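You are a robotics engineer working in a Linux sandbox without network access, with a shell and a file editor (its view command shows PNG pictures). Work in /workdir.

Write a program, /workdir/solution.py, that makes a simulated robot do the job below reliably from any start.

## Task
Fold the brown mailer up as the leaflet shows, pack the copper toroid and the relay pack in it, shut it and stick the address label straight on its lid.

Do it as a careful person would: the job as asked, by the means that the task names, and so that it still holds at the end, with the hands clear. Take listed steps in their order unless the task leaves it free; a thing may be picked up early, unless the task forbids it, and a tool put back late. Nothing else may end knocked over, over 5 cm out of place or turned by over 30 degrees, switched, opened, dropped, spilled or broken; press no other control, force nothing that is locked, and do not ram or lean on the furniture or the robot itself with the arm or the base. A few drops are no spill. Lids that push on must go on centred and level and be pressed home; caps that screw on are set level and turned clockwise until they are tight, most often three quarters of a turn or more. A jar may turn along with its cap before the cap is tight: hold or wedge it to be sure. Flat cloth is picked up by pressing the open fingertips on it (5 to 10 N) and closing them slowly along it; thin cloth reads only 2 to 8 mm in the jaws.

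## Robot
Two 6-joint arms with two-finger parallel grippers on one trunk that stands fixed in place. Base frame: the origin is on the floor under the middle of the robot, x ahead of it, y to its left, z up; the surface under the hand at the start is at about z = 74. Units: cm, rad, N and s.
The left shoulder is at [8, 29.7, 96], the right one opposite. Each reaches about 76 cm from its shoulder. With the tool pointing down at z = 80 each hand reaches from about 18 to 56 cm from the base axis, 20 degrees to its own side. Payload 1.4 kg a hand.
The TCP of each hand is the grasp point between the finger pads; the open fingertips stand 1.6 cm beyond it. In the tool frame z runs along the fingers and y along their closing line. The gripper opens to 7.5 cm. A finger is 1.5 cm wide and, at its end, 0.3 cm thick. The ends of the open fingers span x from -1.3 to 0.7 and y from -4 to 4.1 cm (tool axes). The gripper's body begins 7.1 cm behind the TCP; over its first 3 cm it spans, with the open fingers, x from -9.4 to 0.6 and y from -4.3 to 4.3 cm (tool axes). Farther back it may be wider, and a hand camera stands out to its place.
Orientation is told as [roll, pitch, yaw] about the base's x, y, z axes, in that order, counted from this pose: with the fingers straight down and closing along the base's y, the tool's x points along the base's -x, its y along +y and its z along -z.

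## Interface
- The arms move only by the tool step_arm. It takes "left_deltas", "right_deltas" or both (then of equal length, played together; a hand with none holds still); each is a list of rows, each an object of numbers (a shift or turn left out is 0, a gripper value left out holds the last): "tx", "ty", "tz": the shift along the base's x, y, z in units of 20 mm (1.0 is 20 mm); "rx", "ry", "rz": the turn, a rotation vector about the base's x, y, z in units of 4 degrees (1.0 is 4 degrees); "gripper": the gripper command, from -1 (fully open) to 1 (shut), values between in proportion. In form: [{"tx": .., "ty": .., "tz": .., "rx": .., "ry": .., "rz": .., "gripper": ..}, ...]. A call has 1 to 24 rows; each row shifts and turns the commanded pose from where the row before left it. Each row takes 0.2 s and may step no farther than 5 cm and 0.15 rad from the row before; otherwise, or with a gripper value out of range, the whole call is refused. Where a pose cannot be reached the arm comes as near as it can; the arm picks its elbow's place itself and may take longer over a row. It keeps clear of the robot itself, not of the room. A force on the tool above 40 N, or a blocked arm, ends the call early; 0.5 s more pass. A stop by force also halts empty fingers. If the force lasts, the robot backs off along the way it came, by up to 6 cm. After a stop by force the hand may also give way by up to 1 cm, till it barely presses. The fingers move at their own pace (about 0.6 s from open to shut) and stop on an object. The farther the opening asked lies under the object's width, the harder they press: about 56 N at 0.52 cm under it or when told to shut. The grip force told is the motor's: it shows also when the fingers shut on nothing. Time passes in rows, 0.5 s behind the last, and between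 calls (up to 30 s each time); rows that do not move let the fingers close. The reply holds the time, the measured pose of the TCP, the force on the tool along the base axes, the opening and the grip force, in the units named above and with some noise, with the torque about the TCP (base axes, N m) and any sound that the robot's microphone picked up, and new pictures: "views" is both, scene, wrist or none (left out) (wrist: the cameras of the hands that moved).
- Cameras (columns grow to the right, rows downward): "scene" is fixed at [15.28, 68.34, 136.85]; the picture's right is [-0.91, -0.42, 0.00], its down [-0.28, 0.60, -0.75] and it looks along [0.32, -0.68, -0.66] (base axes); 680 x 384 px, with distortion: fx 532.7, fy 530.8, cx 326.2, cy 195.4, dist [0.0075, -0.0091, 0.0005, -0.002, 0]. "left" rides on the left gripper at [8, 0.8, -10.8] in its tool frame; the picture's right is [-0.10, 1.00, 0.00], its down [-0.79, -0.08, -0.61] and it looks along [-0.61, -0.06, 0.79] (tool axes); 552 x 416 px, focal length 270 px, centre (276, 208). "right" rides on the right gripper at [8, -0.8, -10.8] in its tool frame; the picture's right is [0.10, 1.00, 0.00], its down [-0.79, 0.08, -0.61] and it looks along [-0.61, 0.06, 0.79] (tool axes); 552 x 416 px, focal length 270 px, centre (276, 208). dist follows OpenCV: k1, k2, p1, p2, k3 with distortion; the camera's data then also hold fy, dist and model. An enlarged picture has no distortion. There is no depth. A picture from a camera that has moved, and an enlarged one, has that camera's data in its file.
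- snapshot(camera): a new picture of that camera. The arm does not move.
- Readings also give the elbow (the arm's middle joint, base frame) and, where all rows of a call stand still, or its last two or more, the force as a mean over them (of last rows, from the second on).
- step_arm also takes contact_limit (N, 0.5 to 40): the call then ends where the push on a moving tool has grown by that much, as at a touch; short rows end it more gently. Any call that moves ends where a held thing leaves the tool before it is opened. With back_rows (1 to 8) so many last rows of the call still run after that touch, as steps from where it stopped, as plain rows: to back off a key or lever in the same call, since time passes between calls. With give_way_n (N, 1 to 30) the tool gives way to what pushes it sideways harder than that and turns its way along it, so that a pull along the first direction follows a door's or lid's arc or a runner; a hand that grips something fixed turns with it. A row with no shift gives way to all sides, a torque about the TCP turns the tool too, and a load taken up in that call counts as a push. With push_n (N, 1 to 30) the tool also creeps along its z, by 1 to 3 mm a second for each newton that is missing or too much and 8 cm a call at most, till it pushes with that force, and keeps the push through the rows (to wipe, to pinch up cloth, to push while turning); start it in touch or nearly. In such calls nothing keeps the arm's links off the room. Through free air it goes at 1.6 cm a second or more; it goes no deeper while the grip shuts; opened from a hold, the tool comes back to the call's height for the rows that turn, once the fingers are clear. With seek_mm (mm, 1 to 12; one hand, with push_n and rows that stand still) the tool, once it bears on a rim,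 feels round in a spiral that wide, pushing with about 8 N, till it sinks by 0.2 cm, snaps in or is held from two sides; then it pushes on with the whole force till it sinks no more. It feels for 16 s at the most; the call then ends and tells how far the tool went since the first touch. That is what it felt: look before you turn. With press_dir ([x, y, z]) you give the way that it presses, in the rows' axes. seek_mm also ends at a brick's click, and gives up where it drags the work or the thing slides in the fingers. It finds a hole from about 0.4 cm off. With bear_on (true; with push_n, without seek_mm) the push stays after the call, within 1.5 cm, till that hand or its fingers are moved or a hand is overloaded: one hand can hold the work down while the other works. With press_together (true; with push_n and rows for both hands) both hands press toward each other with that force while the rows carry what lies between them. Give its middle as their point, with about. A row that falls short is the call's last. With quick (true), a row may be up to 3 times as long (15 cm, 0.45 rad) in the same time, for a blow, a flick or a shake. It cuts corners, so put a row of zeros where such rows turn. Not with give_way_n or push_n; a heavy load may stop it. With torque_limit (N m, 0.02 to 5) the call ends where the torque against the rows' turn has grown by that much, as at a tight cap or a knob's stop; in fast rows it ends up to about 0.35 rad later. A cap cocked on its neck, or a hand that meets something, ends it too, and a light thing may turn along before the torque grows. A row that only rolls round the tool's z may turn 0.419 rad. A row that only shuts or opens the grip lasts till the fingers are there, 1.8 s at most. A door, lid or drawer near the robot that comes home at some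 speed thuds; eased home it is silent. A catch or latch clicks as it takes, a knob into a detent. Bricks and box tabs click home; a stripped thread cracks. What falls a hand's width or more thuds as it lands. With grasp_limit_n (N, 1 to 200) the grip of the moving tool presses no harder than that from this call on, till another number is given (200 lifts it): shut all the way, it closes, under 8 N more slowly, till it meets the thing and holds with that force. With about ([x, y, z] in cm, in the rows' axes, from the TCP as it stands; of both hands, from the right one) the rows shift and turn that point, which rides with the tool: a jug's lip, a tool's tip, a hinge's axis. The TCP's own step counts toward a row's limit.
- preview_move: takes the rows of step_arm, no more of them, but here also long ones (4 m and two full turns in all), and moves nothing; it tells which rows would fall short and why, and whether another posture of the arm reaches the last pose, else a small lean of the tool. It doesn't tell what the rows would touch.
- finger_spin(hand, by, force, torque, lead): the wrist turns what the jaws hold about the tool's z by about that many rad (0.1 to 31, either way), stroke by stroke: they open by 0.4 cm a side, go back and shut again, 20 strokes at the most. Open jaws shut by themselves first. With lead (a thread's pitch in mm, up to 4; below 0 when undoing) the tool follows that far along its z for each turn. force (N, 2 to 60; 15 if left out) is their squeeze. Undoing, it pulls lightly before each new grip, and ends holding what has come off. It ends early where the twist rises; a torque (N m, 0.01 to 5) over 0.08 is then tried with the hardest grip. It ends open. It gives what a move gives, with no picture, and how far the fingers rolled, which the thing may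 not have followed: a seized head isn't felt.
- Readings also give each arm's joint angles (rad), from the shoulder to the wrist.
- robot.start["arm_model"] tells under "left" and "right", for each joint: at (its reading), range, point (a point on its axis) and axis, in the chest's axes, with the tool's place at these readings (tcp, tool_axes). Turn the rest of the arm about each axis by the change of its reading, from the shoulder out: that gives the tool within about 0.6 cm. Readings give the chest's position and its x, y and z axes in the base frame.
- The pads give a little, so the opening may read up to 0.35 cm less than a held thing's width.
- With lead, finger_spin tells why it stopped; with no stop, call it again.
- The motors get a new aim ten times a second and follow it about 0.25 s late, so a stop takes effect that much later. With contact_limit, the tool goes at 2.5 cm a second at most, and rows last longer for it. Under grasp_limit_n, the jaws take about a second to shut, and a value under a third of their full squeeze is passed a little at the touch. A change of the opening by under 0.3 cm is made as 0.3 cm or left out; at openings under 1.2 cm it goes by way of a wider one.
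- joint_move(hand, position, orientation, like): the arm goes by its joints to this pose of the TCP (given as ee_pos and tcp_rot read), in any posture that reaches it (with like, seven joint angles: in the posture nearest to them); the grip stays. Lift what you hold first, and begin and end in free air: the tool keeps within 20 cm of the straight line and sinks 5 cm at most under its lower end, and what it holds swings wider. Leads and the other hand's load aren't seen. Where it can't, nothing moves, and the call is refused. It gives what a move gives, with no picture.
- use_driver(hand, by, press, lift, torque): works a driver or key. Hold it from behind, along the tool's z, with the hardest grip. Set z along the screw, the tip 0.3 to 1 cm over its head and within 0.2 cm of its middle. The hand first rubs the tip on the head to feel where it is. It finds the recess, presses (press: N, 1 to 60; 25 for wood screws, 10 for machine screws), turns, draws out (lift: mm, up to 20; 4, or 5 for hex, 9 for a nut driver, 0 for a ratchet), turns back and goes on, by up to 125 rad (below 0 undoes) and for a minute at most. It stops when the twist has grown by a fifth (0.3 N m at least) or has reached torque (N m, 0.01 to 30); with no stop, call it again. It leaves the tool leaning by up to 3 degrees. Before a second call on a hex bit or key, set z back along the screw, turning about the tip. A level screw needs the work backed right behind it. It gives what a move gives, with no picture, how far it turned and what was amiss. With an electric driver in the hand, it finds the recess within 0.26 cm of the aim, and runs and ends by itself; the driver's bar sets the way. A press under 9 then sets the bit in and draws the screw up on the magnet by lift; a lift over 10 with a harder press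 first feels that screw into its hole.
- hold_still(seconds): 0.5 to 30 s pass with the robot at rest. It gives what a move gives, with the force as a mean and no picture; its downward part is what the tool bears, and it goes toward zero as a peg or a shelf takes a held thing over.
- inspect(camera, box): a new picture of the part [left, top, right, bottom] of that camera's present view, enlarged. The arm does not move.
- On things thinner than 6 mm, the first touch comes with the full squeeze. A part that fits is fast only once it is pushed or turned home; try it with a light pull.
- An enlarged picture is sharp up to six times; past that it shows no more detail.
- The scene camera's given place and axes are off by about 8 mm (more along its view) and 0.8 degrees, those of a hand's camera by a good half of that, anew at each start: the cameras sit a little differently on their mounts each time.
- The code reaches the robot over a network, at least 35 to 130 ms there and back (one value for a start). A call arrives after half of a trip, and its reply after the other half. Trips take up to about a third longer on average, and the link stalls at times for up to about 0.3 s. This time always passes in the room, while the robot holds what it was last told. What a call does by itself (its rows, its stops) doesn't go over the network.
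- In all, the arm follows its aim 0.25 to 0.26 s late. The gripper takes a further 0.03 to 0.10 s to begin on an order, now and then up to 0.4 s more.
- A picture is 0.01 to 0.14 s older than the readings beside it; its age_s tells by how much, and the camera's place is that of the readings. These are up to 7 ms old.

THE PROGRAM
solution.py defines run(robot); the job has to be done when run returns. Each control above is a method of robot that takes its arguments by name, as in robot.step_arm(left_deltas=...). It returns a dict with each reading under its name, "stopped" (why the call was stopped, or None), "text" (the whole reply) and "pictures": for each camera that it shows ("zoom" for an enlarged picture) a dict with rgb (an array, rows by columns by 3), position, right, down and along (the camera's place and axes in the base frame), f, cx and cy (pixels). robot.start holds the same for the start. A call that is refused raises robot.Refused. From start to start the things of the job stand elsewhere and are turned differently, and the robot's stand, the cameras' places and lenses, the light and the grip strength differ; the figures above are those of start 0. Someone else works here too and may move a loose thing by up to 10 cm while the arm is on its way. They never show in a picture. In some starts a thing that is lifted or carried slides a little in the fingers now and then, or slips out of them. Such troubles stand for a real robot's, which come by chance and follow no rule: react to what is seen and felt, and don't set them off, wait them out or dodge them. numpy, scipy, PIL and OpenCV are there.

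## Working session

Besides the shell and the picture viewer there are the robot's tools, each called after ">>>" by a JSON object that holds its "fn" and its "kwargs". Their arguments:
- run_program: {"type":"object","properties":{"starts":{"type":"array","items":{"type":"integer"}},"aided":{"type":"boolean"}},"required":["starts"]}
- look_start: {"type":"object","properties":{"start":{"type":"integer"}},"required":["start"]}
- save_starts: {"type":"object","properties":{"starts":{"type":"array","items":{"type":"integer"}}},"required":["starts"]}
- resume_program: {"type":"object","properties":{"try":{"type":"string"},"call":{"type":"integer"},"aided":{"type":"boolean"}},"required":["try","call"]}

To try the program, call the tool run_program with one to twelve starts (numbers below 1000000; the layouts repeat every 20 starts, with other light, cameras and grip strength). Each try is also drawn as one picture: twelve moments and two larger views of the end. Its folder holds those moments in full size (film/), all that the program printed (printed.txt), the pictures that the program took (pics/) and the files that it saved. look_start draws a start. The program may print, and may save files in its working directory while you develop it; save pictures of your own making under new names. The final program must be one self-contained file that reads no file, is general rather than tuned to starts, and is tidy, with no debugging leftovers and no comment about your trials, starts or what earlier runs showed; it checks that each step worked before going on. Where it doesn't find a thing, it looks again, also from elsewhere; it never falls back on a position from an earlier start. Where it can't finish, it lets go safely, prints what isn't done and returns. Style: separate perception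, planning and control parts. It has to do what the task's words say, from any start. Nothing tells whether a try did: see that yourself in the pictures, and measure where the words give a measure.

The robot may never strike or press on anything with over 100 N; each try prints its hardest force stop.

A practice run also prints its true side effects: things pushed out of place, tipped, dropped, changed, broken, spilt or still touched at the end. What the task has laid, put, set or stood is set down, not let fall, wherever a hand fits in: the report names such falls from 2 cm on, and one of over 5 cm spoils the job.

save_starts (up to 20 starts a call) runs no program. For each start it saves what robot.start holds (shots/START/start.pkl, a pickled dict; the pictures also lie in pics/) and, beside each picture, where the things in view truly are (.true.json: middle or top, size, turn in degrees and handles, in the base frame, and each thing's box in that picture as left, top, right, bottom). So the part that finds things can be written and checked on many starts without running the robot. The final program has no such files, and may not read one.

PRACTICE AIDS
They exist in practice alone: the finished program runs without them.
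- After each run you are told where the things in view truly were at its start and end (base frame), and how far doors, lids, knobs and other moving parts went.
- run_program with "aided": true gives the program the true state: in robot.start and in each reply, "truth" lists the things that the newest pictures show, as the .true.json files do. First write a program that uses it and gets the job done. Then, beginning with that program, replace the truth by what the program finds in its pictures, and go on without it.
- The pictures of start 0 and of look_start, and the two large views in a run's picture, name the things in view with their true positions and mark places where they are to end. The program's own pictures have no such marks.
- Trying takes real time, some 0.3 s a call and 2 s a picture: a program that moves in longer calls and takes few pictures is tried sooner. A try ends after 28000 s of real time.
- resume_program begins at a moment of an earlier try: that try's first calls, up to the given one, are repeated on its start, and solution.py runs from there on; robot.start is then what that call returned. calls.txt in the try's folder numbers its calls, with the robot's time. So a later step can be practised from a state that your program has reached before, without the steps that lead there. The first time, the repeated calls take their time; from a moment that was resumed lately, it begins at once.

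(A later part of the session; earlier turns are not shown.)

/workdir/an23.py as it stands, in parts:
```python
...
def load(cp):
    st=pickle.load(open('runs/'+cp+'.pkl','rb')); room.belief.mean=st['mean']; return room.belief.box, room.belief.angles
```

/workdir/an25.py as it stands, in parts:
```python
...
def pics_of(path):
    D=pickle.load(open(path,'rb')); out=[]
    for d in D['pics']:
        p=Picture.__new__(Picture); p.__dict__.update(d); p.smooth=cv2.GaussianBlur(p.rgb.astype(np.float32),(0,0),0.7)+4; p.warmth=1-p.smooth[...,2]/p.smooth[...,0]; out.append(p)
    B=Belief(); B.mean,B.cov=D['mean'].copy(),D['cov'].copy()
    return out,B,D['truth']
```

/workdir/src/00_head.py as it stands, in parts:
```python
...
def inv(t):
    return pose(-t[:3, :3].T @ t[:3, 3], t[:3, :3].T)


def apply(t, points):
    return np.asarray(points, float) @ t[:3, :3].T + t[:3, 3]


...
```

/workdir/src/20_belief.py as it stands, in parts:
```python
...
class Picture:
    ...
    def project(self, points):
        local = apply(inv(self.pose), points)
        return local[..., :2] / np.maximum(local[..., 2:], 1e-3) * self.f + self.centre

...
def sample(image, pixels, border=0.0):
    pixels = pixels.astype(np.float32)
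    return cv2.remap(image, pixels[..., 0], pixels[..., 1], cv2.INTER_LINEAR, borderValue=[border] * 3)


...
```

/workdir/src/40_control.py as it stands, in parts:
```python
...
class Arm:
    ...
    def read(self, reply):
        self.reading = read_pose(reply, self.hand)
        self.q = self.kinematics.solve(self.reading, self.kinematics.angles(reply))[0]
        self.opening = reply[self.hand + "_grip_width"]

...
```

```bash
cd /workdir && cat src/40_control.py exp/dev.py exp/skills.py
```

```text
# ---------------------------------------------------------------- control

JOINT_SLACK = rad([0.06, 0.07, 0.08, 0.15, 0.15, 0.4])
JOINT_FRICTION = rad([0.42, 0.45, 0.5, 0.88, 1.0, 0.9])  # how far each joint trails its command without a load
LOAD_FRICTION = vec(0.15, 0.16, 0.165, 0.06, 0.1, 0.1)  # the share of its load that adds to that
SAG = 0.04  # the share of the arm's weight that the motors leave uncarried
JOINT_DELAY = vec(0, 0, 0, 0.9, 0.9, 0.8)  # rows by which the wrist follows later than the arm


class Arm:
    """One arm: turns true tool poses into commands, with its errors and friction allowed for."""

    def __init__(self, start, hand, belief):
        self.hand, self.belief = hand, belief
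        self.kinematics = Kinematics(start, hand)
        self.drive, self.trim, self.lead = np.zeros((3, 6))
        self.width = OPEN
        self.read(start)
        self.command = self.reading
        self.aim = self.q
        self.nominal_mount = self.mount = inv(self.reading) @ Picture(start["pictures"][hand], hand).read

    def read(self, reply):
        self.reading = read_pose(reply, self.hand)
        self.q = self.kinematics.solve(self.reading, self.kinematics.angles(reply))[0]
        self.opening = reply[self.hand + "_grip_width"]

    def forget_command(self):
        self.command, self.aim = self.reading, self.q

    def basis(self, q):
        return error_basis(self.kinematics, q, self.drive)

    def true_pose(self, q):
        return twisted(self.kinematics.chain(q)[0], self.belief.arm_error(self.hand, self.basis(q)))

    @property
    def tool(self):
        return self.true_pose(self.q)

    @property
    def goal(self):
        return self.true_pose(self.aim)

    @property
    def miss(self):
        """How far the fingertips are from their aim."""
        tips = [[0, s * self.width / 2, TIP] for s in (-1, 1)]
        read, aimed = (apply(self.kinematics.chain(q)[0], tips) for q in (self.q, self.aim))
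        return np.linalg.norm(read - aimed, axis=1).max()

    def joints_for(self, target, seed):
        """Joint readings at which the tool is truly at the target, and the miss in cm."""
        q = seed
        for _ in range(2):
            error = self.belief.arm_error(self.hand, self.basis(q))
            q, miss = self.kinematics.solve(twisted(target, -error), q)
        return q, miss

    def correct(self):
        """Sets the leads so that the next row takes out what is left of the last move's error."""
        error = self.aim - self.q
        off = np.abs(error) > JOINT_SLACK
        onward = off & (error * self.drive > 0)
        self.trim = np.where(onward, np.clip(self.trim + 0.9 * error, -rad(1.5), rad(1.5)),
                             np.where(off, 0, self.trim))
        self.drive = np.where(off, np.sign(error), self.drive)

    def rows(self, path):
        """The commands for a list of steps, and one more in which the wrist comes to rest."""
        angles = [self.aim]
        for step in path:
            q, miss = self.joints_for(step.target, angles[-1])
            if miss > 0.3:
                raise Trouble(f"out of the {self.hand} arm's reach")
            angles.append(q)
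        moves = np.diff(angles + angles[-1:] * 2, axis=0)
        ahead = JOINT_DELAY * (moves[:-1] + moves[1:]) / 2
        ahead[0] += JOINT_DELAY * moves[0] / 2
        rows = []
        for step, q, extra in zip(path + path[-1:], angles[1:] + angles[-1:], ahead):
            self.width = self.width if step.width is None else step.width
            rows.append(self.row(q, step.force, step.at, extra))
        return rows

    def row(self, q, force=None, at=None, ahead=0.0):
        """The next command on the way to these joint angles, while pushing with a force."""
        lead = np.zeros(6) if force is None else self.kinematics.lead(q, force, at)
        drive = np.clip(self.drive + (q - self.aim + 0.2 * (lead - self.lead)) / rad(0.05), -1, 1)
        self.trim = np.where(drive * self.drive > 0, self.trim, 0) * np.exp(-np.abs(q - self.aim) / rad(15))
        self.drive, self.aim, self.lead = drive, q, lead
        weight = -100 * gravity_torques(*self.kinematics.chain(q)) / self.kinematics.STIFFNESS
        friction = JOINT_FRICTION + LOAD_FRICTION * np.abs(weight + lead)
        q = q + 0.92 * drive * friction + SAG * weight + self.trim + lead + ahead
        target = self.kinematics.chain(np.clip(q, *(self.kinematics.limits + [0.004, -0.004]).T))[0]
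        distance, angle = gap(self.command, target)
        target = blend(self.command, target, min(1.0, 4.9 / max(distance, 1e-9), 0.148 / max(angle, 1e-9)))
        shift = (target[:3, 3] - self.command[:3, 3]) / 2
        turn = deg(rotvec(target[:3, :3] @ self.command[:3, :3].T)) / 4
        self.command = target
        row = dict(zip(("tx", "ty", "tz", "rx", "ry", "rz"), map(float, np.r_[shift, turn])))
        row["gripper"] = float(np.clip(1 - 2 * self.width / OPEN, -1, 1))
        return row


class Rig:
    """The robot: both arms and the cameras."""

    def __init__(self, robot):
        self.robot, self.belief = robot, Belief()
        self.arms = {hand: Arm(robot.start, hand, self.belief) for hand in HANDS}
        self.room = Room({hand: arm.kinematics for hand, arm in self.arms.items()}, self.belief)
        self.reply, self.clicks = robot.start, 0

    def send(self, rows, **options):
        """One call; returns the number of rows that were played."""
        self.reply = self.robot.step_arm(**{hand + "_deltas": r for hand, r in rows.items()}, **options)
        for arm in self.arms.values():
            arm.read(self.reply)
        self.clicks += "click" in str(self.reply.get("heard"))
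        if "out of reach" in self.reply["text"]:
            raise Trouble("a move fell short")
        stop = self.reply["stopped"]
        if not stop:
            return len(next(iter(rows.values())))
        print("stopped:", stop)
        for hand in rows:
            self.arms[hand].forget_command()
        if "left the tool" not in stop:
            raise Trouble("a hand was stopped")
        row = re.search(r"row (\d+)", stop)
        return int(row[1]) if row else 1

    def play(self, paths, **options):
        """Plays lists of steps, one for each hand, together."""
        first, count = 0, max(map(len, paths.values()))
        while first < count:
            part = range(first, min(first + 23, count))
            played = self.send({hand: self.arms[hand].rows([path[min(i, len(path) - 1)] for i in part])
                                for hand, path in paths.items()}, **options)
            first += min(played, len(part)) if not self.reply["stopped"] else max(1, min(played, len(part)) - 1)

    def line(self, start, end, speed=2.5, **step):
        distance, angle = gap(start, end)
        count = max(1, math.ceil(max(distance / speed, angle / min(0.1, speed * 0.06))))
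        return [Step(blend(start, end, (i + 1) / count), **step) for i in range(count)]

    def go(self, speed=2.5, width=None, force=None, rest=0, **targets):
        """Straight moves of one or both hands."""
        self.play({hand: self.line(self.arms[hand].goal, target, speed, width=width, force=force)
                   + [Step(target, width, force)] * rest for hand, target in targets.items()})

    def follow(self, route, widths):
        """Moves through a list of joint angles for each hand, at the greatest allowed pace."""
        paths = {hand: [] for hand in HANDS}
        for start, end in zip(route, route[1:]):
            for stage in sweep(self.room, start, end, 3.5, 0.11):
                for hand in HANDS:
                    paths[hand].append(Step(stage[hand], widths.get(hand)))
        moved = [hand for hand in HANDS if hand in widths or any(np.any(way[hand] != route[0][hand]) for way in route)]
        self.play({hand: paths[hand] for hand in moved})

    def travel(self, widths=None, **targets):
        """Takes one or both hands through free air to these poses."""
        card = apply(self.belief.box, mailer_points(self.belief.angles))
        jaws = {hand: (widths or {}).get(hand, arm.width) for hand, arm in self.arms.items()}
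        route = plan_route(self.room, {hand: arm.goal for hand, arm in self.arms.items()}, targets, jaws, card)
        self.follow(route, widths or {})

    def settle(self, *hands, within=0.08, tries=4):
        """In free air: corrects the hands until their fingertips are where they were sent."""
        for _ in range(tries):
            arms = [self.arms[hand] for hand in hands if self.arms[hand].miss > within]
            if not arms:
                break
            for arm in arms:
                arm.correct()
            self.send({arm.hand: [arm.row(arm.aim) for _ in range(2)] for arm in arms})

    def wrap_picture(self, data, source):
        picture = Picture(data, source)
        if source != "scene":
            arm = self.arms[source]
            picture.tool, picture.basis, picture.mount = arm.reading, arm.basis(arm.q), arm.mount
        self.belief.place_camera(picture)
        return picture

    def picture(self, source, box=None):
        if box is None:
            return self.wrap_picture(self.robot.snapshot(camera=source)["pictures"][source], source)
        reply = self.robot.inspect(camera=source, box=[int(v) for v in box])
        return self.wrap_picture(reply["pictures"]["zoom"], source)
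import pickle,time,os
np.set_printoptions(precision=2,suppress=True,linewidth=200)
def down(p,yaw=0,pitch=0,roll=0):
    return pose(p,rot(Z*rad(yaw))@rot(Y*rad(pitch))@rot(X*rad(roll))@TOOL_DOWN)
class Spy:
    """counts calls, keeps the newest truth"""
    def __init__(s,robot,n=0): s.r=robot; s.n=n; s.start=robot.start; s.Refused=robot.Refused; s.truth={}; s.eat(robot.start)
    def eat(s,r):
        s.fresh={t['name'].replace('brown mailer ',''):t for t in (r.get('truth') or [])}; s.truth.update(s.fresh)
    def __getattr__(s,name):
        def f(**k):
            s.n+=1; r=getattr(s.r,name)(**k); s.eat(r)
            if 'left_ee_pos' in r and name!='snapshot':
                open('log.txt','a').write('%d %.1f %s '%(s.n,r['time'],''.join(h[0]+str(len(k[h+'_deltas'])) for h in HANDS if h+'_deltas' in k) or name)+' | '.join('%s w%.2f f%s'%(r[h+'_ee_pos'],r[h+'_grip_width'],r[h+'_wrist_force']) for h in HANDS)+'\n')
            for l in r['text'].split('\n'):
                if name not in('inspect','snapshot') and l.strip() and not l.startswith(('time','left_','right_','chest','truth','picture','stops so far','left joints','right joints')): print('   [%d] %s'%(s.n,l[:260]))
            return r
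        return f
def state_of(rig):
    return dict(n=rig.robot.n,mean=rig.belief.mean,cov=rig.belief.cov,start=rig.first,arms={h:{k:v for k,v in a.__dict__.items() if k not in('belief','kinematics')} for h,a in rig.arms.items()},extra=getattr(rig,'extra',{}))
def checkpoint(rig,name):
    pickle.dump(state_of(rig),open(name+'.pkl','wb')); print('CHECKPOINT',name,'call',rig.robot.n)
def make_rig(robot,path=None):
    if path is None:
        rig=Rig(Spy(robot)); rig.first={k:v for k,v in robot.start.items()}; return rig
    st=pickle.load(open('/workdir/runs/'+path+'.pkl','rb')); spy=Spy(robot,st['n']); spy.start=st['start']
    rig=Rig(spy); rig.first=st['start']; rig.belief.mean=st['mean']; rig.belief.cov=st['cov']; rig.extra=st['extra']
    for h,a in rig.arms.items(): a.__dict__.update(st['arms'][h])
    return rig
def overlay(rig,p,name):
    im=cv2.cvtColor(p.rgb,cv2.COLOR_RGB2BGR).copy(); poses=OUTLINE.placed(rig.belief)[0]
    for t,(_,_,_,c) in zip(poses,PANELS.values()):
        cv2.polylines(im,[(p.project(apply(t,c))*16).astype('i4')],True,(0,255,0),1,cv2.LINE_AA,4)
    cv2.imwrite(name+'.png',im)
def true_box(rig):
    m=rig.robot.truth['brown mailer']; return pose(m['centre'][:2]+[74],rot(Z*rad(m['yaw'])))
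SHOT=[0]
def shot(rig,tag='',at=(0,3,3),r=17,hands=()):
    if 'sc' not in rig.__dict__: rig.sc=rig.wrap_picture(rig.first['pictures']['scene'],'scene')
    c=apply(rig.belief.box,at); u=rig.sc.project(c); w=r*rig.sc.f/np.linalg.norm(c-rig.sc.pose[:3,3]); S=rig.sc.size
    p=rig.picture('scene',[max(0,u[0]-w*1.4),max(0,u[1]-w*.8),min(S[0],u[0]+w*1.4),min(S[1],u[1]+w*.8)])
    SHOT[0]+=1; cv2.imwrite('s%02d_%s.png'%(SHOT[0],tag),p.rgb[...,::-1]); fr=dict(rig.robot.fresh)
    for h in hands:
        q=rig.picture(h); cv2.imwrite('s%02d_%s_%s.png'%(SHOT[0],tag,h),q.rgb[...,::-1]); fr.update(rig.robot.fresh)
    m=fr.get('brown mailer',{}); ab=lambda n:''.join(w[0] for w in n.split()) if n not in('lid',) else n
    print(SHOT[0],tag,m.get('centre'),m.get('yaw'),m.get('tilt'),' '.join('%s=%d'%(ab(n),t['now']) for n,t in sorted(fr.items()) if 'now' in t and abs(t['now'])>.6))
    return p
def terr(rig,h):
    a=rig.arms[h]; return np.r_[a.tool[:3,3]-a.goal[:3,3],deg(rotvec(a.tool[:3,:3]@a.goal[:3,:3].T))]
def calibrate_dev(rig):
    m=rig.robot.truth['brown mailer']; c=np.array(m['centre']); rig.belief.set_flat(c,rad(m['yaw']),.1)
    rig.go(left=down([32,40,96]),right=down([32,-40,96]))
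    for h,s in SIDES.items():
        arm=rig.arms[h]; rig.go(**{h:down([36,-s*30,92])})
        p=rig.picture(h,[166,135,386,235]); mt=find_fingertips(p,arm.nominal_mount); print(h,'mount shift',(mt@inv(arm.nominal_mount))[:3,3]); arm.mount=mt
        for d,yaw,pitch,roll in [([5,-10,14],0,0,0),([3,-4,10],50,-25,0),([0,0,10],-20,-25,20),([0,-4,9],30,0,-25),([3,-9,8],80,-10,0),([3,0,8],0,-20,0)]:
            rig.go(**{h:down(c+[d[0],s*d[1],d[2]],s*yaw,pitch,s*roll)},rest=2); rig.belief.hand_moved(h)
            e=terr(rig,h); p=rig.picture(h); t0=arm.tool; n=fit_mailer(rig.belief,[p]); print(h,n,'track',e,'innov',arm.tool[:3,3]-t0[:3,3],deg(gap(arm.tool,t0)[1]).round(2))
        overlay(rig,p,'cal_'+h); rig.go(**{h:down([32,-s*35,94])})
    p=rig.picture('scene'); print('scene',fit_mailer(rig.belief,[p],(10,6,4,3,3))); overlay(rig,p,'cal_scene'); print(rig.belief.mean[rig.belief.part['box']])

def tp(rig,p,yaw=0,pitch=0,roll=0,at=(0,0,TIP),M=None):
    """tool pose with its point `at` on box-frame point p; yaw 0 = camera toward the front wall; pitch<0: points toward -x_tool side; """
    M=rig.belief.box if M is None else M
    R=M[:3,:3]@rot(Z*rad(90))@down(0,yaw,pitch,roll)[:3,:3]
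    return pose(apply(M,p)-R@np.array(at,float),R)
def tipin(rig,h,at=(0,0,TIP),M=None):
    return apply(inv(rig.belief.box if M is None else M)@rig.arms[h].tool,at)

def peek(rig,at=(0,0,2),r=12):
    """true angles only"""
    if 'sc' not in rig.__dict__: rig.sc=rig.wrap_picture(rig.first['pictures']['scene'],'scene')
    c=apply(rig.belief.box,at); u=rig.sc.project(c); w=r*rig.sc.f/np.linalg.norm(c-rig.sc.pose[:3,3]); S=rig.sc.size
    rig.robot.inspect(camera='scene',box=[int(v) for v in (max(0,u[0]-w*1.4),max(0,u[1]-w*.8),min(S[0],u[0]+w*1.4),min(S[1],u[1]+w*.8))])
    return {n:t['now'] for n,t in rig.robot.fresh.items() if 'now' in t}
AL=lambda n:n.replace(' wall top',' top').replace(' lid wing',' wing').replace(' wall','').replace(' flap','')
AB=lambda n:''.join(w[0] for w in n.replace('wing','g').split()) if ' ' in n else n
class Dev(Bench):
    cheat=True
    def look(s,*hands,tag='look'):
        rig=s.rig; pics=[]; fr={}
        for h in hands:
            rig.belief.hand_moved(h); pics.append(rig.picture(h)); fr.update(rig.robot.fresh)
        SHOT[0]+=1
        pickle.dump(dict(pics=[{k:v for k,v in p.__dict__.items() if k not in('smooth','warmth')} for p in pics],mean=rig.belief.mean,cov=rig.belief.cov,truth=fr),open('k%02d_%s.pkl'%(SHOT[0],tag),'wb'))
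        T={AL(n):t['now'] for n,t in fr.items() if 'now' in t}
        if s.cheat:
            m=fr.get('brown mailer'); i=rig.belief.part['box']; b=rig.belief.mean[i]
            if m and (np.linalg.norm(b[:2]-m['centre'][:2])>.6 or abs(wrap(b[5]-rad(m['yaw'])))>rad(3)):
                print('   CHEAT box',b[:2],deg(b[5]).round(1)); rig.belief.mean[i[[0,1,5]]]=[*m['centre'][:2],rad(m['yaw'])]
            for n,v in T.items():
                if n in HINGES and abs(v-deg(rig.belief.angles[n]))>1: rig.belief.expect(n,v,1)
        n=fit_mailer(rig.belief,pics,(20,12,8,5,3,3))
        for p in pics: overlay(rig,p,'s%02d_%s_%s'%(SHOT[0],tag,p.source))
        m=fr.get('brown mailer',{}); b=rig.belief.mean[rig.belief.part['box']]; A=rig.belief.angles
        print(SHOT[0],tag,'n',n,'box %.2f %.2f %.1f'%(b[0],b[1],deg(b[5])),'true',m.get('centre'),m.get('yaw'),m.get('tilt'),' '.join('%s=%d/%d'%(AB(n),v,deg(A.get(n,9))) for n,v in sorted(T.items()) if abs(v)>.6 or abs(A.get(n,9))>.02),'t',rig.reply['time'])
        return n
    def truth(s,tag='',at=(0,3,3),r=17,hands=()):
        rig=s.rig; shot(rig,tag,at,r,hands); T={AL(n):t['now'] for n,t in rig.robot.fresh.items() if 'now' in t}
        for n,v in T.items():
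            if n in HINGES and abs(v-deg(rig.belief.angles[n]))>1: rig.belief.expect(n,v,1)
        return T
    def note(s,tag,plan,frame):
        if not hasattr(plan,'edge'):
            a=s.arms[plan.hand]; B=inv(s.belief.box)
            print('     lag',(apply(B@a.goal,[0,0,TIP])-apply(B@a.tool,[0,0,TIP])),'tip',apply(B@a.tool,[0,0,TIP]),'w',a.opening,s.rig.reply[plan.hand+'_finger_force'],'clicks',s.rig.clicks)
            return s.truth(tag)
        T={AL(n):v for n,v in peek(s.rig,plan.edge.hinge,7).items()}
        print('  ',tag,plan.edge.name,plan.hand,'true',T.get(plan.edge.name),'w',s.arms[plan.hand].opening,'roll',deg(getattr(plan,'roll',0)).round(),'up',-plan.axes[:,2], 'hold',None if getattr(plan,'hold',None) is None else apply(plan.hold.tool,[0,0,TIP]))
def moved(b,x,y,yaw): b.drag(pose((x,y,74),rot(Z*rad(yaw))))
def raise_(b,name):
    for _ in range(5):
        if b.belief.angles[name]>rad(16): return
        b.pinch(b.choose(pinches(name),name))
def zoom(rig,src,c,r,name):
    p=rig.wrap_picture(rig.first['pictures'][src],src) if src=='scene' else None
    if p is None:
        p=rig.wrap_picture(rig.first['pictures'][src],src); p.pose=rig.arms[src].tool@rig.arms[src].mount
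    u=p.project(np.array(c,float)); w=r*p.f/np.linalg.norm(c-p.pose[:3,3]); S=p.size; a=S[1]/S[0]
    u=np.clip(u,[w,w*a],S-[w,w*a])
    q=rig.picture(src,[max(0,u[0]-w),max(0,u[1]-w*a),min(S[0],u[0]+w),min(S[1],u[1]+w*a)]); SHOT[0]+=1
    im=q.rgb[...,::-1]
    if src!='scene' and q.pose[2,1]>0: im=cv2.rotate(im,cv2.ROTATE_180)
    cv2.imwrite('z%02d_%s.png'%(SHOT[0],name),im); return q
def observer(rig,hand,target,direction,dist):
    mount=rig.arms[hand].mount; ray=unit(mount[:3,:3]@vec(0,-0.35,1)); d=unit(direction); opts=[]
    for a in range(0,360,10):
        base=aimed(d,rot(d*rad(a))@np.cross(d,Z)); own=aimed(-ray,X)
        R=base@own.T; opts.append(placed(R,target+d*dist,mount[:3,3]))
    lee=rig.room.leeway(hand,rig.room.postures(hand,opts,7.5),apply(rig.belief.box,mailer_points(rig.belief.angles)))
    print('observer leeway',lee.max()); return opts[int(np.argmax(lee))]
def dump(rig,pics,name,truth=None):
    pickle.dump(dict(pics=[{k:v for k,v in p.__dict__.items() if k not in('smooth','warmth')} for p in pics],mean=rig.belief.mean,cov=rig.belief.cov,truth=truth or rig.robot.truth),open(name+'.pkl','wb'))
```

```bash
cd /workdir && cat src/50_folding.py
```

```text
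# ---------------------------------------------------------------- control: working on the card


class Bench:
    """Both hands at work on the mailer."""

    def __init__(self, rig):
        self.rig, self.belief, self.room, self.arms = rig, rig.belief, rig.room, rig.arms
        self.holding = {}

    def play(self, frame, options=None, **paths):
        self.rig.play({hand: [step.within(frame) for step in path] for hand, path in paths.items()}, **options or {})

    def nudged(self, shift, turn):
        """Notes that the mailer may have slid by so many cm and degrees."""
        self.belief.loosen("box", [shift, shift, 0, 0, 0, rad(turn)])

    def look(self, *hands):
        for hand in hands:
            self.belief.hand_moved(hand)
        return fit_mailer(self.belief, [self.rig.picture(hand) for hand in hands], (20, 12, 8, 5, 3, 3))

    def choose(self, ways, name):
        frame = self.belief.box
        card = standing_card(frame, [self.belief.angles], family(name))
        plan = next((way for way in ways if way.fits(self.room, frame, card)), None)
        if plan is None:
            raise Trouble(f"no room to fold the {name}")
        return plan

    def drag(self, goal):
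        """Slides the blank to a new place."""
        start, card = self.belief.box, standing_card(np.eye(4), [self.belief.angles])
        plan = next((way for way in drags(start, goal, self.belief.angles) if way.fits(self.room, card)), None)
        if plan is None:
            raise Trouble("no room to slide the mailer")
        at = lambda hand, share: plan.tool(hand, plan.holds[hand], share)
        self.rig.travel(dict.fromkeys(HANDS, 0), **{hand: raised(plan.holds[hand], 1.5) for hand in HANDS})
        ways = {hand: at(hand, 1)[:3, 3] - at(hand, 0)[:3, 3] for hand in HANDS}
        count = math.ceil(max(np.linalg.norm(way) for way in ways.values()) / 0.9)
        pulls = {hand: 3 * way / max(np.linalg.norm(way), 1) - Z * plan.PRESS for hand, way in ways.items()}
        self.rig.play({hand: touch_down(plan.holds[hand], plan.PRESS) + [
            Step(at(hand, (i + 1) / count), force=pulls[hand]) for i in range(count)] for hand in HANDS})
        lags = lambda: {hand: (apply(at(hand, 1), [0, 0, TIP]) - self.tip(hand, np.eye(4))) * [1, 1, 0] for hand in HANDS}
        pulls = {hand: pulls[hand] + 2 * lag for hand, lag in lags().items()}
        self.rig.play({hand: [Step(at(hand, 1), force=pulls[hand])] * 2 for hand in HANDS})
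        lag = np.mean(list(lags().values()), 0)
        self.let_go(*HANDS)
        self.belief.mean[self.belief.part["box"][[0, 1, 5]]] = [*(goal[:2, 3] - lag[:2]), math.atan2(goal[1, 0], goal[0, 0])]
        self.nudged(0.6, 3)
        self.look(*HANDS)

    def carry(self, goal):
        """Slides the mailer to a new place by its front wall."""
        start, angles = self.belief.box, self.belief.angles
        ways = [Carry(hand, grip, start, goal) for hand in HANDS for grip in front_grips(hand, angles)]
        plan = next((way for way in ways if way.fits(self.room, angles)), None)
        if plan is None:
            raise Trouble("no room to slide the mailer")
        hand, grip = plan.hand, plan.grip
        self.take_hold(hand, grip, **{OTHER[hand]: rest_pose(OTHER[hand])})
        start = self.holding[hand][0]
        count = math.ceil(max(np.array(gap(start, goal)) / [1.2, 0.05]))
        self.rig.play({hand: [Step(blend(start, goal, (i + 1) / count) @ grip.tool) for i in range(count)]})
        self.rig.settle(hand, within=0.2, tries=2)
        self.belief.mean[self.belief.part["box"][[0, 1, 5]]] = [*goal[:2, 3], math.atan2(goal[1, 0], goal[0, 0])]
        self.holding[hand] = (goal, grip)
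        self.release(hand)
        self.nudged(0.5, 3)
        self.look(hand)

    def tip(self, hand, frame, own=(0, 0, TIP)):
        """Where a point of the tool is, in the mailer's frame."""
        return apply(inv(frame) @ self.arms[hand].tool, own)

    def stand_on(self, plan, frame, start, at):
        """Touches down gently; returns the press to ask for so that the force read comes to the plan's."""
        gentle = plan.PRESS - 7
        self.play(frame, **{plan.hand: touch_down(start, gentle, at)})
        return float(np.clip(plan.PRESS + gentle - self.rig.reply[plan.hand + "_wrist_force"][2], gentle, plan.PRESS + 2))

    def catch_edge(self, plan, frame):
        """Levels the two fingertips by trial until shutting them catches a flat edge; returns the tool's pose."""
        hand, tilt = plan.hand, rad(-0.7)
        self.rig.go(speed=1, **{hand: frame @ raised(plan.start(0, tilt), 0.7)})
        self.rig.settle(hand, within=0.06)
        press = self.stand_on(plan, frame, plan.start(0, tilt), plan.middle)
        opened = self.tip(hand, frame)
        for _ in range(8):
            step = lambda width: Step(plan.start(0, tilt), width, -Z * press, plan.middle)
            self.play(frame, dict(grasp_limit_n=13), **{hand: [step(6.0)] * 5})
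            drift = (self.tip(hand, frame) - opened) @ plan.edge.out
            print('   tilt %.1f w %.2f f %.1f drift %.2f' % (deg(tilt), self.arms[hand].opening, self.rig.reply[hand + '_finger_force'], drift), self.rig.reply[hand + '_wrist_force'],
                  self.tip(hand, frame, plan.catching)[2].round(2), self.tip(hand, frame, plan.standing)[2].round(2))
            if self.arms[hand].opening > 6.55:
                break
            tilt += rad(0.6 if drift > 0 else -0.9)
            self.play(frame, **{hand: [step(OPEN)] * 2})
        return plan.start(0, tilt), press

    def pinch(self, plan):
        """Raises a panel's edge with one hand."""
        hand, name, other = plan.hand, plan.edge.name, OTHER[plan.hand]
        self.rig.travel({hand: OPEN}, **{hand: self.belief.box @ raised(plan.start(0), 3.5), other: rest_pose(other)})
        self.look(hand)
        frame, angle = self.belief.box, max(slope(self.belief.angles, name), 0)
        rolls = np.linspace(0, plan.roll, math.ceil(plan.roll / rad(2.5)) + 1)
        if angle < rad(4):
            start, press = self.catch_edge(plan, frame)
            path = plan.rolling(start, rolls[1:], press + 2)
        else:
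            start = plan.start(angle, rad(0.7))
            self.rig.go(speed=1, **{hand: frame @ raised(start, 0.7)})
            press = self.stand_on(plan, frame, start, plan.standing)
            path = plan.rolling(start, [0, 0, 0], press) + plan.rolling(start, rolls, press + 2)
        self.play(frame, dict(grasp_limit_n=13), **{hand: path})
        self.note("rolled", plan, frame)
        self.open_pinch(hand, frame, path[-1])
        self.belief.expect(name, deg(self.belief.angles[name]) + 8, 8)
        self.look(hand)

    def fold_over(self, plan, end, dwell=0):
        """Pushes a raised panel over to an angle, so that its crease takes a set."""
        hand, holder, edge, frame = plan.hand, OTHER[plan.hand], plan.edge, self.belief.box
        start = self.belief.angles[edge.name]
        depth = min(plan.DEPTH, edge.length * math.sin(start) - 0.4)
        self.rig.travel(dict.fromkeys(HANDS, 0), **{hand: frame @ plan.tool(start, -1.5, 1.0), holder: frame @ plan.hold.approach})
        path = [Step(plan.tool(start, depth * k, beyond)) for k, beyond in ((0, 0.9), (1, 0.9), (1, 0.7), (1, 0.4), (1, 0.1))]
        path += [Step(plan.tool(start, depth), force=-edge.out * push) for push in (1.5, 3)]
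        self.play(frame, **{hand: path, holder: plan.hold.taking()})
        self.holding[holder] = (frame, plan.hold)
        angles = np.r_[np.arange(deg(start) + 5, 55, 5), np.arange(max(60, deg(start) + 5), end, 9), end]
        extra = 0.0
        for part in np.split(angles, np.searchsorted(angles, [65, 100, 130])):
            path = [Step(plan.tool(rad(a), depth), force=edge.direction(rad(a + 90)) * edge.moment / (edge.length - depth)
                         - edge.out * (np.interp(a, [30, 70], [3, 0]) + extra * math.sin(rad(a))) - Z * np.interp(a, [140, 175], [0, 5]))
                    for a in part]
            if path:
                self.play(frame, **{hand: path})
                lag = self.tip(hand, frame, plan.corner) - apply(path[-1].target, plan.corner)
                extra += 1.5 * (lag @ edge.out) * (part[-1] > 80)
                print('   at', part[-1], 'lag', lag @ edge.out, lag[2], {AB(AL(n)): v for n, v in peek(self.rig, edge.hinge, 12).items() if abs(v) > 1.5})
        if dwell:
            self.rig.robot.hold_still(seconds=dwell)
        self.note("folded", plan, frame)
        path = [Step(plan.tool(rad(a), depth)) for a in np.arange(end - 14, 75, -14)]
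        self.play(frame, **{hand: path + [Step(pose(edge.out * 0.5 * k + Z * 0.9 * k) @ path[-1].target) for k in (1, 2, 3)]})
        self.nudged(0.2, 1)
        self.belief.expect(edge.name, 0.56 * end, 7)

    def take_hold(self, holder, hold, widths=None, **goals):
        """Brings the holding hand to its hold, unless it is there already; the other hand goes to its goal."""
        widths = dict(widths or {})
        there = holder in self.holding and gap(self.holding[holder][1].tool, hold.tool)[0] < 0.1
        self.release(*goals, *[] if there else [holder])
        if not there:
            widths[holder], goals[holder] = hold.width, self.belief.box @ hold.approach
        if goals:
            self.rig.travel(widths, **goals)
        if not there:
            self.rig.settle(holder, within=0.15, tries=2)
            self.look(holder)
            self.play(self.belief.box, **{holder: hold.taking()})
            self.holding[holder] = (self.belief.box, hold)
            self.nudged(0.2, 1.5)
            if hold.touched == ("front",):
                self.belief.expect("front", 89, 2)
        if OTHER[holder] in goals:
            self.rig.settle(OTHER[holder], within=0.25, tries=2)
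            self.look(OTHER[holder])

    def release(self, *hands):
        """Takes these hands off the mailer, if they hold it."""
        held = {hand: self.holding.pop(hand) for hand in hands if hand in self.holding}
        for part in (lambda hold: hold.loosening(), lambda hold: hold.leaving()):
            paths = {hand: [step.within(frame) for step in part(hold)] for hand, (frame, hold) in held.items() if part(hold)}
            if paths:
                self.rig.play(paths)

    def reach_in(self, plan):
        first = plan.stages[0]
        self.play(self.belief.box, **{plan.hand: [Step(plan.drawn_back(first, share)) for share in (0.75, 0.5, 0.3, 0.15, 0, 0)]})

    def push(self, plan, dwell=0):
        first = plan.stages[0]
        self.take_hold(OTHER[plan.hand], plan.hold, {plan.hand: first.width}, **{plan.hand: self.belief.box @ plan.drawn_back(first)})
        self.reach_in(plan)
        self.sweep(plan)
        self.come_back(plan, dwell)

    def swing(self, plan, dwell):
        """Creases a panel by gripping it and turning it about its hinge."""
        hand, (first, gripped) = plan.hand, plan.stages[:2]
        self.take_hold(OTHER[hand], plan.hold, {hand: first.width}, **{hand: self.belief.box @ plan.drawn_back(first)})
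        self.reach_in(plan)
        self.play(self.belief.box, **{hand: [plan.step(gripped)] * 4})
        print("openings", [arm.opening for arm in self.arms.values()])
        if self.arms[hand].opening < 0.1:
            raise Trouble(f"the fingers missed the {plan.panel}")
        self.note("gripped", plan, None)
        self.sweep(plan, 1, feedback=False)
        self.come_back(plan, dwell)
        self.release(OTHER[hand])
        self.nudged(0.5, 2)

    def roll(self, side):
        """Raises a side wall, rolls its strip over the ears and presses the tab home."""
        plan, holder, s = self.choose(roll_pushes(side, self.belief.angles), side + " outer"), OTHER[side], SIDES[side]
        axes = plan.stages[0].axes
        under = lambda out, height=0.0: placed(axes, vec(s * (19.2 + out), -2.6, 0.9 + height), tip_corner(axes, -Z))
        self.take_hold(holder, plan.hold, {side: 0}, **{side: self.belief.box @ under(3.5, 2)})
        frame, grip = self.belief.box, self.holding[holder][1]
        own = lambda steps: [step.within(inv(frame) @ self.holding[holder][0]) for step in steps]
        self.play(frame, **{holder: own(grip.lifting((3, 7, 11, 15, 19, 19))),
                            side: [Step(under(3.5, height)) for height in (1.5, 1, 0.6, 0.3, 0.1, 0)]})
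        self.rig.settle(*HANDS, within=0.15, tries=2)
        self.play(frame, **{side: [Step(under(out)) for out in (2.6, 1.7, 0.8, 0)]})
        self.note("under", plan, frame)
        self.play(frame, **{holder: own(grip.lifting((15, 11, 7, 3, 0)) + [Step(grip.tool, force=grip.force)]),
                            side: [plan.step(stage) for stage in plan.between(*plan.stages[:2], 0.7)]})
        self.sweep(plan, 1, feedback=False)
        self.seat_tab(side, frame, plan.stages[-1].axes)
        self.release(holder)
        self.nudged(0.4, 1.5)
        for name in (" outer", " top", " inner", " front ear", " back ear"):
            self.belief.expect(side + name, 89.5, 1)
        self.belief.expect("front", 88, 3)

    def seat_tab(self, side, frame, axes):
        """Squeezes a rolled wall and strokes it downward until its tab clicks."""
        astride, clicks = lambda z: placed(axes, vec(SIDES[side] * 8.4, 0, z), (0, 0, TIP)), self.rig.clicks
        self.play(frame, **{side: [Step(astride(1.6), 1.7)] * 2 + [Step(astride(1.9), 0)] * 4})
        for squeeze in (6, 7.5, 5):
            self.play(frame, dict(grasp_limit_n=squeeze), **{side: [Step(astride(1.9), 0)] * 6})
            print("light", self.arms[side].opening, self.rig.reply[side + "_finger_force"], self.tip(side, frame))
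            self.play(frame, **{side: [Step(astride(z), 0, -Z * squeeze * k) for z, k in ((1.6, 0.3), (1.3, 0.6), (1, 0.9), (0.7, 1.2), (0.7, 1.2))]})
            print("stroked", self.arms[side].opening, self.rig.reply[side + "_finger_force"], self.tip(side, frame), self.rig.clicks - clicks, self.rig.reply[side + "_wrist_force"])
            self.play(frame, dict(grasp_limit_n=200), **{side: [Step(astride(1.2), 0)] + [Step(astride(1.2), 1.6)] * 3})
            if self.rig.clicks > clicks:
                break
            self.play(frame, **{side: [Step(astride(1.9), 1.6)] * 2 + [Step(astride(1.9), 0)] * 4})
        self.play(frame, **{side: [Step(astride(1.4) @ pose(-Z * back), 3) for back in (0, 1, 3, 5, 7)]})
        if self.rig.clicks == clicks:
            raise Trouble(f"the {side} wall's tab did not click")

    def track(self, hand, frame, steps, more):
        """Plays steps that push, then pushes harder while the fingertip trails; returns the force that it has added."""
        last = steps[-1]
        for _ in range(3):
            self.play(frame, **{hand: [Step(step.target, step.width, step.force + more, step.at) for step in steps]})
            lag = apply(last.target, last.at) - self.tip(hand, frame, last.at)
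            print("     track", lag, more)
            if np.linalg.norm(lag) < 0.4:
                break
            more, steps = more + 1.2 * lag, [last]
        return more

    def shut(self):
        """Leads the creased tuck in behind the front wall and presses the lid down."""
        plan = self.choose(shuttings(self.belief.angles), "tuck")
        hand, holder = plan.hand, OTHER[plan.hand]
        self.take_hold(holder, plan.hold, {hand: plan.WIDE}, **{hand: self.belief.box @ plan.approach})
        frame = self.belief.box
        self.play(frame, **{hand: plan.bending})
        self.note("wedged", plan, frame)
        self.play(frame, **{hand: plan.leaning})
        self.note("leaned", plan, frame)
        self.release(holder)
        self.play(frame, **{hand: plan.leading})
        self.note("led", plan, frame)
        self.play(frame, **{hand: plan.pressing})
        self.note("pressed", plan, frame)
        self.rig.robot.hold_still(seconds=30)
        self.let_go(hand, height=6)

    def get_under_lid(self, pinch, push):
        """One hand lifts the flat back wall a little by its ear, and the other slips a finger under the tuck."""
        self.rig.travel({pinch.hand: OPEN, push.hand: 0}, **{pinch.hand: self.belief.box @ raised(pinch.start(0), 3.5),
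                                                             push.hand: self.belief.box @ push.drawn_back(push.stages[0])})
        self.look(*HANDS)
        frame = self.belief.box
        start, press = self.catch_edge(pinch, frame)
        path = pinch.rolling(start, rad([0, 2, 4, 6, 8]), press + 2)
        self.play(frame, dict(grasp_limit_n=13), **{pinch.hand: path})
        self.reach_in(push)
        held = self.arms[pinch.hand].opening > 6.3
        self.note("under", push, frame)
        self.open_pinch(pinch.hand, frame, path[-1])
        return held

    def open_pinch(self, hand, frame, last):
        self.play(frame, dict(grasp_limit_n=200), **{hand: [Step(last.target, OPEN, last.force * k, last.at) for k in (1, 1, 0.5, 0)]
                                                     + [Step(raised(last.target, z)) for z in (0.5, 1.5, 3)]})
        self.nudged(0.4, 2)

    def act(self, plan, stages, more=np.zeros(3), then=()):
        """Takes the working hand through these stages of a push, and the holding hand along if it has to tilt the mailer."""
        paths = {plan.hand: [step.within(self.belief.box) for step in [plan.step(stage, more) for stage in stages] + list(then)]}
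        if "tilt" in stages[0].angles:
            frame, grip = self.holding[OTHER[plan.hand]]
            paths[OTHER[plan.hand]] = [step.within(frame) for step in grip.lifting([stage.angles["tilt"] for stage in stages])]
        self.rig.play(paths)

    def sweep(self, plan, first=0, feedback=True):
        """Carries out a push from one of its stages on; the holding hand stays down."""
        hand, frame = plan.hand, self.belief.box
        more = np.zeros(3)
        for a, b in zip(plan.stages[first:], plan.stages[first + 1:]):
            stages = plan.between(a, b)
            for _ in range(1 + plan.CORRECTIONS):
                self.act(plan, stages, more)
                lag = apply(plan.step(b).target, plan.tip(b)) - self.tip(hand, frame, plan.tip(b))
                more, stages = more + plan.GAIN * feedback * lag, [b]
                more *= min(1.0, 5 / (np.linalg.norm(more) + 1e-9))
                if (abs(lag @ plan.normal(b)) < 0.45 and np.linalg.norm(lag) < 0.8) or not feedback:
                    break
            print('   at', [round(a) for a in b.angles.values()], 'lag', lag, 'more', more, {AB(AL(n)): round(v) for n, v in peek(self.rig, (0, 3, 6), 16).items() if AL(n) in list(b.angles) + ['back', 'lid']})

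    def come_back(self, plan, dwell):
        """Lets the crease take its set, and follows the panel back."""
        hand, frame = plan.hand, self.belief.box
        if dwell:
            self.rig.robot.hold_still(seconds=dwell)
        self.note("pushed", plan, frame)
        stages = plan.stages[-1:] + plan.returns
        self.act(plan, [stage for a, b in zip(stages, stages[1:]) for stage in plan.between(a, b, 2.0)])
        self.play(frame, **{hand: [Step(plan.drawn_back(stages[-1], share)) for share in (0, 0.2, 0.5, 1)]})
        self.nudged(0.2, 1)
        for name, angle in stages[-1].angles.items():
            if name in HINGES and abs(rad(angle) - self.belief.angles[name]) > rad(3):
                self.belief.expect(name, angle, 8)

    def let_go(self, *hands, height=3):
        goals = {hand: self.arms[hand].goal for hand in hands}
        self.rig.play({hand: [Step(goal, force=-Z * press) for press in (5, 0)] + [Step(raised(goal, z)) for z in (0.5, 1.5, height)]
                       for hand, goal in goals.items()})

    def crease(self, name, end, dwell=0):
        for _ in range(5):
            if self.belief.angles[name] > rad(16):
                break
            self.pinch(self.choose(pinches(name), name))
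        else:
            raise Trouble(f"the {name} did not come up")
        plan = self.choose(folds(name), name)
        self.fold_over(plan, end, dwell)
        self.release(OTHER[plan.hand])
        self.look(*HANDS)

    def note(self, *_):
        pass
```

```bash
cd /workdir && cat an25.py an0.py an10.py an23.py exp/e65.py exp/e63.py exp/e64.py | cut -c1-260; python3 - <<'E'
import pickle,json
d=json.load(open('/workdir/shots/14/pics/000_scene.true.json'))
for t in (d if isinstance(d,list) else d['things']):
    if 'mailer ' not in t['name']: print(t)
E
```

```text
exec(open('an0.py').read())
def pics_of(path):
    D=pickle.load(open(path,'rb')); out=[]
    for d in D['pics']:
        p=Picture.__new__(Picture); p.__dict__.update(d); p.smooth=cv2.GaussianBlur(p.rgb.astype(np.float32),(0,0),0.7)+4; p.warmth=1-p.smooth[...,2]/p.smooth[...,0]; out.append(p)
    B=Belief(); B.mean,B.cov=D['mean'].copy(),D['cov'].copy()
    return out,B,D['truth']
import pickle,glob,time,sys
for f in sorted(glob.glob('src/*.py')): exec(open(f).read())
np.set_printoptions(precision=1,suppress=True,linewidth=200)
st=pickle.load(open('shots/14/start.pkl','rb')); room=Room({h:Kinematics(st,h) for h in HANDS},Belief())
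from an7 import *
def why(plan,F):
    s=plan; frame=F
    stages = s.stages[:1] + [a.toward(b, share) for a, b in zip(s.stages, s.stages[1:]) for share in (0.5, 1)]
    stroke=[s.step(x) for x in stages]+[Step(s.drawn_back(x),x.width) for x in (s.stages[0],s.returns[-1])]
    P=room.postures(s.hand,[frame@x.target for x in stroke],[x.width for x in stroke])
    print(s.hand,'margin',deg(P.margin).min().round(),'lee %.1f'%room.leeway(s.hand,P).min(),'cmd %.1f'%room.body_leeway(s.hand,room.commanded(s.hand,[x.within(F) for x in stroke])).min(),end=' ')
    g=[]
    for st_,x in zip(stages,stroke):
        p=room.postures(s.hand,F@x.target,x.width); best=(9,)
        for n in PANEL_NAMES:
            c=apply(F,mailer_points(s.angles(st_),[n])); c=c[c[:,2]>74.6]
            if len(c):
                d=cKDTree(c).query(p.centres)[0]-p.radii
                if n in s.touched: d[:FINGER_BALLS]=9
                best=min(best,(round(d.min(),1),n,int(d.argmin())))
        g.append(best)
    k=np.argmin([b[0] for b in g]); print([float(b[0]) for b in g],g[k][1:],'fits',plan.fits(room,F,None))
A={n:0. for n in HINGES}; A.update(front=rad(80),back=rad(80)); F=pose((35.5,-1.4,74),rot(Z*rad(-97)))
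if __name__=='__main__':
    print(FINGER_BALLS,len(HAND_BALLS))
    for p in ear_pushes('right back ear',A): why(p,F)
def whyhold(s,frame):
    stages = s.stages[:1] + [a.toward(b, share) for a, b in zip(s.stages, s.stages[1:]) for share in (0.5, 1)]
    stroke=[s.step(x) for x in stages]+[Step(s.drawn_back(x),x.width) for x in (s.stages[0],s.returns[-1])]
    states=[{**s.angles(x),'tilt':0} for x in stages]; hand=OTHER[s.hand]
    worker = room.commanded(s.hand, [step.within(frame) for step in stroke])
    for h in s.holds(frame)[:6]:
        p=room.postures(hand, frame @ np.array([h.tool, h.approach]), h.width); best=(9,)
        for n in PANEL_NAMES:
            if n in h.touched: continue
            c=apply(frame,np.vstack([mailer_points(a,[n]) for a in states])); c=c[c[:,2]>74.6]
            if len(c):
                d=(cKDTree(c).query(p.centres)[0]-p.radii).min(0); best=min(best,(round(float(d.min()),1),n,int(d.argmin())))
        print('     hold q',deg(p.q[0]).round(),'lee',room.leeway(hand,p).round(1),best,'arm %.1f'%clearance(p.centres[:,None],worker.centres,worker.radii).min())
from an10 import *
def load(cp):
    st=pickle.load(open('runs/'+cp+'.pkl','rb')); room.belief.mean=st['mean']; return room.belief.box, room.belief.angles
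def run(robot):
    rig=make_rig(robot); rig.belief.set_flat(vec(35,0),rad(-90),10); pics=[]
    def pic(src,box=None):
        p=rig.picture(src,box); p.arms={h:(a.reading,a.opening) for h,a in rig.arms.items()}; return p
    for yl,yr in ((40,-8),(8,-40)):
        rig.travel(left=down([23,yl,101],(yl-22)*.5),right=down([23,yr,101],(yr+22)*.5))
        for h in HANDS:
            rig.belief.hand_moved(h); pics.append(pic(h)); z=pic(h,[166,135,386,235]); mt=find_fingertips(z,rig.arms[h].nominal_mount)
            print(h,None if mt is None else (mt@inv(rig.arms[h].nominal_mount))[:3,3]); pics[-1].found=mt
    rig.travel(left=rest_pose('left',100),right=rest_pose('right',100))
    pics+= [pic('left'),pic('right'),pic('scene')]
    dump(rig,pics,'survey')
def run(robot):
    rig=make_rig(robot,'112_start14/gripped'); b=Dev(rig)
    c=vec(57.9,-29,81.6); F=pose(c,rot(Z*rad(-109)))
    at=lambda v,z=0,p=25,u=0,yaw=0:F@placed(rot(Z*rad(yaw))@aimed(vec(0,-math.cos(rad(p)),math.sin(rad(p))),X),vec(u,v,z),(0,0,TIP))
    def rep(tag):
        tip=b.tip('right',np.eye(4))
        zoom(rig,'left',tip,7,tag); t=rig.robot.fresh.get('address label'); f=rig.robot.fresh.get('label feeder',{})
        print(tag,b.tip('right',F),rig.arms['right'].opening,rig.reply['right_wrist_force'],rig.reply['right_moment'],t and (t['centre'],t['yaw'],t['tilt'],t['foot_top_z']),f.get('centre'),f.get('yaw'))
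        return np.linalg.norm(np.array(t['centre'])[:2]-c[:2])>.6
    for u in (.6,1.2,1.8,2.4,3.2,4):
        rig.go(speed=.4,right=at(-1.7,0.2,25,u),rest=2)
        if rep('u%.1f'%u): break
    else:
      for y in (0,5,10,15,20,25):
        rig.go(speed=.5,right=at(-1.7,0.2,25,0,y),rest=2)
        if rep('y%d'%y): break
    rig.go(speed=.5,right=at(-3,3,25,2),rest=2); rep('away')
    rig.go(speed=1,right=at(-7,5,25,2),rest=2); rep('away')
    checkpoint(rig,'peeled')
def run(robot):
    rig=make_rig(robot,'115_start14/laid'); b=Dev(rig)
    B=rig.belief.box; F=B@pose((1.5,0,5.75))
    at=lambda v,z=0,p=28,u=-.5,yaw=3:F@placed(rot(Z*rad(yaw))@aimed(vec(0,-math.cos(rad(p)),math.sin(rad(p))),X),vec(u,v,z),(0,0,TIP))
    def rep(tag,cam='left'):
        zoom(rig,cam,F[:3,3],7,tag); t=rig.robot.fresh.get('address label'); f=rig.robot.fresh.get('lid',{})
        print(tag,b.tip('right',F),rig.arms['right'].opening,rig.reply['right_wrist_force'],t and (t['centre'],t['yaw'],t['tilt'],t['foot_top_z']),f.get('centre'),f.get('now'))
    rig.go(speed=.3,right=at(-1.6,.2))
    hold=choose_hold(rig.room,'left',B,lid_presses('left',B,(-0.8,1.3),14),[Step(inv(B)@at(-1.7,0),1),Step(inv(B)@at(-5,2),1)],[rig.belief.angles])
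    print(hold.tool)
    rig.travel({'left':0},left=B@hold.approach); rig.settle('left'); b.play(B,left=hold.taking()); b.holding['left']=(B,hold); rep('held')
    rig.play({'right':[Step(at(-1.6,.3),.5),Step(at(-1.5,.5),1)]+[Step(at(-1.5,.6),1)]*3}); rep('open')
    for v in (-2.2,-3,-4,-5.5):
        rig.go(speed=.3,right=at(v,.6+(-1.7-v)*.3),rest=1); rep('back')
    checkpoint(rig,'left')
    rig.go(right=at(-7,5)); b.release('left'); rig.travel(left=observer(rig,'left',F[:3,3],vec(.1,1,.4),28)); rep('free')
{'name': 'brown mailer', 'centre': [38.2, 2.4, 74.1], 'size': [17.6, 9.1, 0.3], 'yaw': -85.0, 'tilt': 0, 'foot_top_z': [74.0, 74.3], 'box': [324, 226, 362, 262]}
{'name': 'copper toroid', 'centre': [48.5, 26.3, 74.8], 'size': [4.6, 4.6, 1.7], 'yaw': 20.0, 'tilt': 0, 'foot_top_z': [74.0, 75.7], 'box': [279, 276, 295, 291]}
{'name': 'relay pack', 'centre': [32.5, 27.2, 74.8], 'size': [6.6, 4.2, 1.7], 'yaw': -124.0, 'tilt': 0, 'foot_top_z': [74.0, 75.7], 'box': [326, 285, 354, 308]}
{'name': 'address label', 'centre': [57.9, -29.0, 81.6], 'size': [8.0, 5.2, 0.0], 'yaw': -109.0, 'tilt': 0, 'foot_top_z': [81.5, 81.6], 'box': [303, 165, 315, 174]}
```

```bash
cd /workdir && cat > an26.py <<'E'
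exec(open('an25.py').read())
def top(p,z=74.1,x0=8,x1=84,y0=-58,y1=58,res=.25):
    xs=np.arange(x1,x0,-res); ys=np.arange(y1,y0,-res); G=np.stack(np.broadcast_arrays(xs[:,None],ys[None,:],z),-1)
    u=p.project(G); front=apply(inv(p.pose),G)[...,2]>0; u[~front]=-10
    return sample(p.rgb,u)
if __name__=='__main__':
    s=sys.argv[1]
    pics,B,T=pics_of('runs/117_start%s/survey.pkl'%s)
    ims=[top(p) for p in pics]; ims.append(cv2.resize(pics[-1].rgb,(464,304)));ims.append(cv2.resize(pics[0].rgb,(464,304)))
    cv2.imwrite('v/a.jpg',np.vstack([np.hstack(ims[i:i+3]) for i in (0,3,6)])[...,::-1])
    for n,t in T.items():
        if 'now' not in t: print(n,t.get('centre'),t.get('yaw'))
E
python3 an26.py 38
```

```text
brown mailer [43.3, 4.7, 74.1] -78.0
copper toroid [66.2, 42.3, 74.8] -167.0
inside None -78.0
relay pack [69.3, 26.1, 74.8] -130.0
address label [59.8, -31.3, 81.6] -67.0
label feeder [65.1, -29.0, 77.7] -67.0
```

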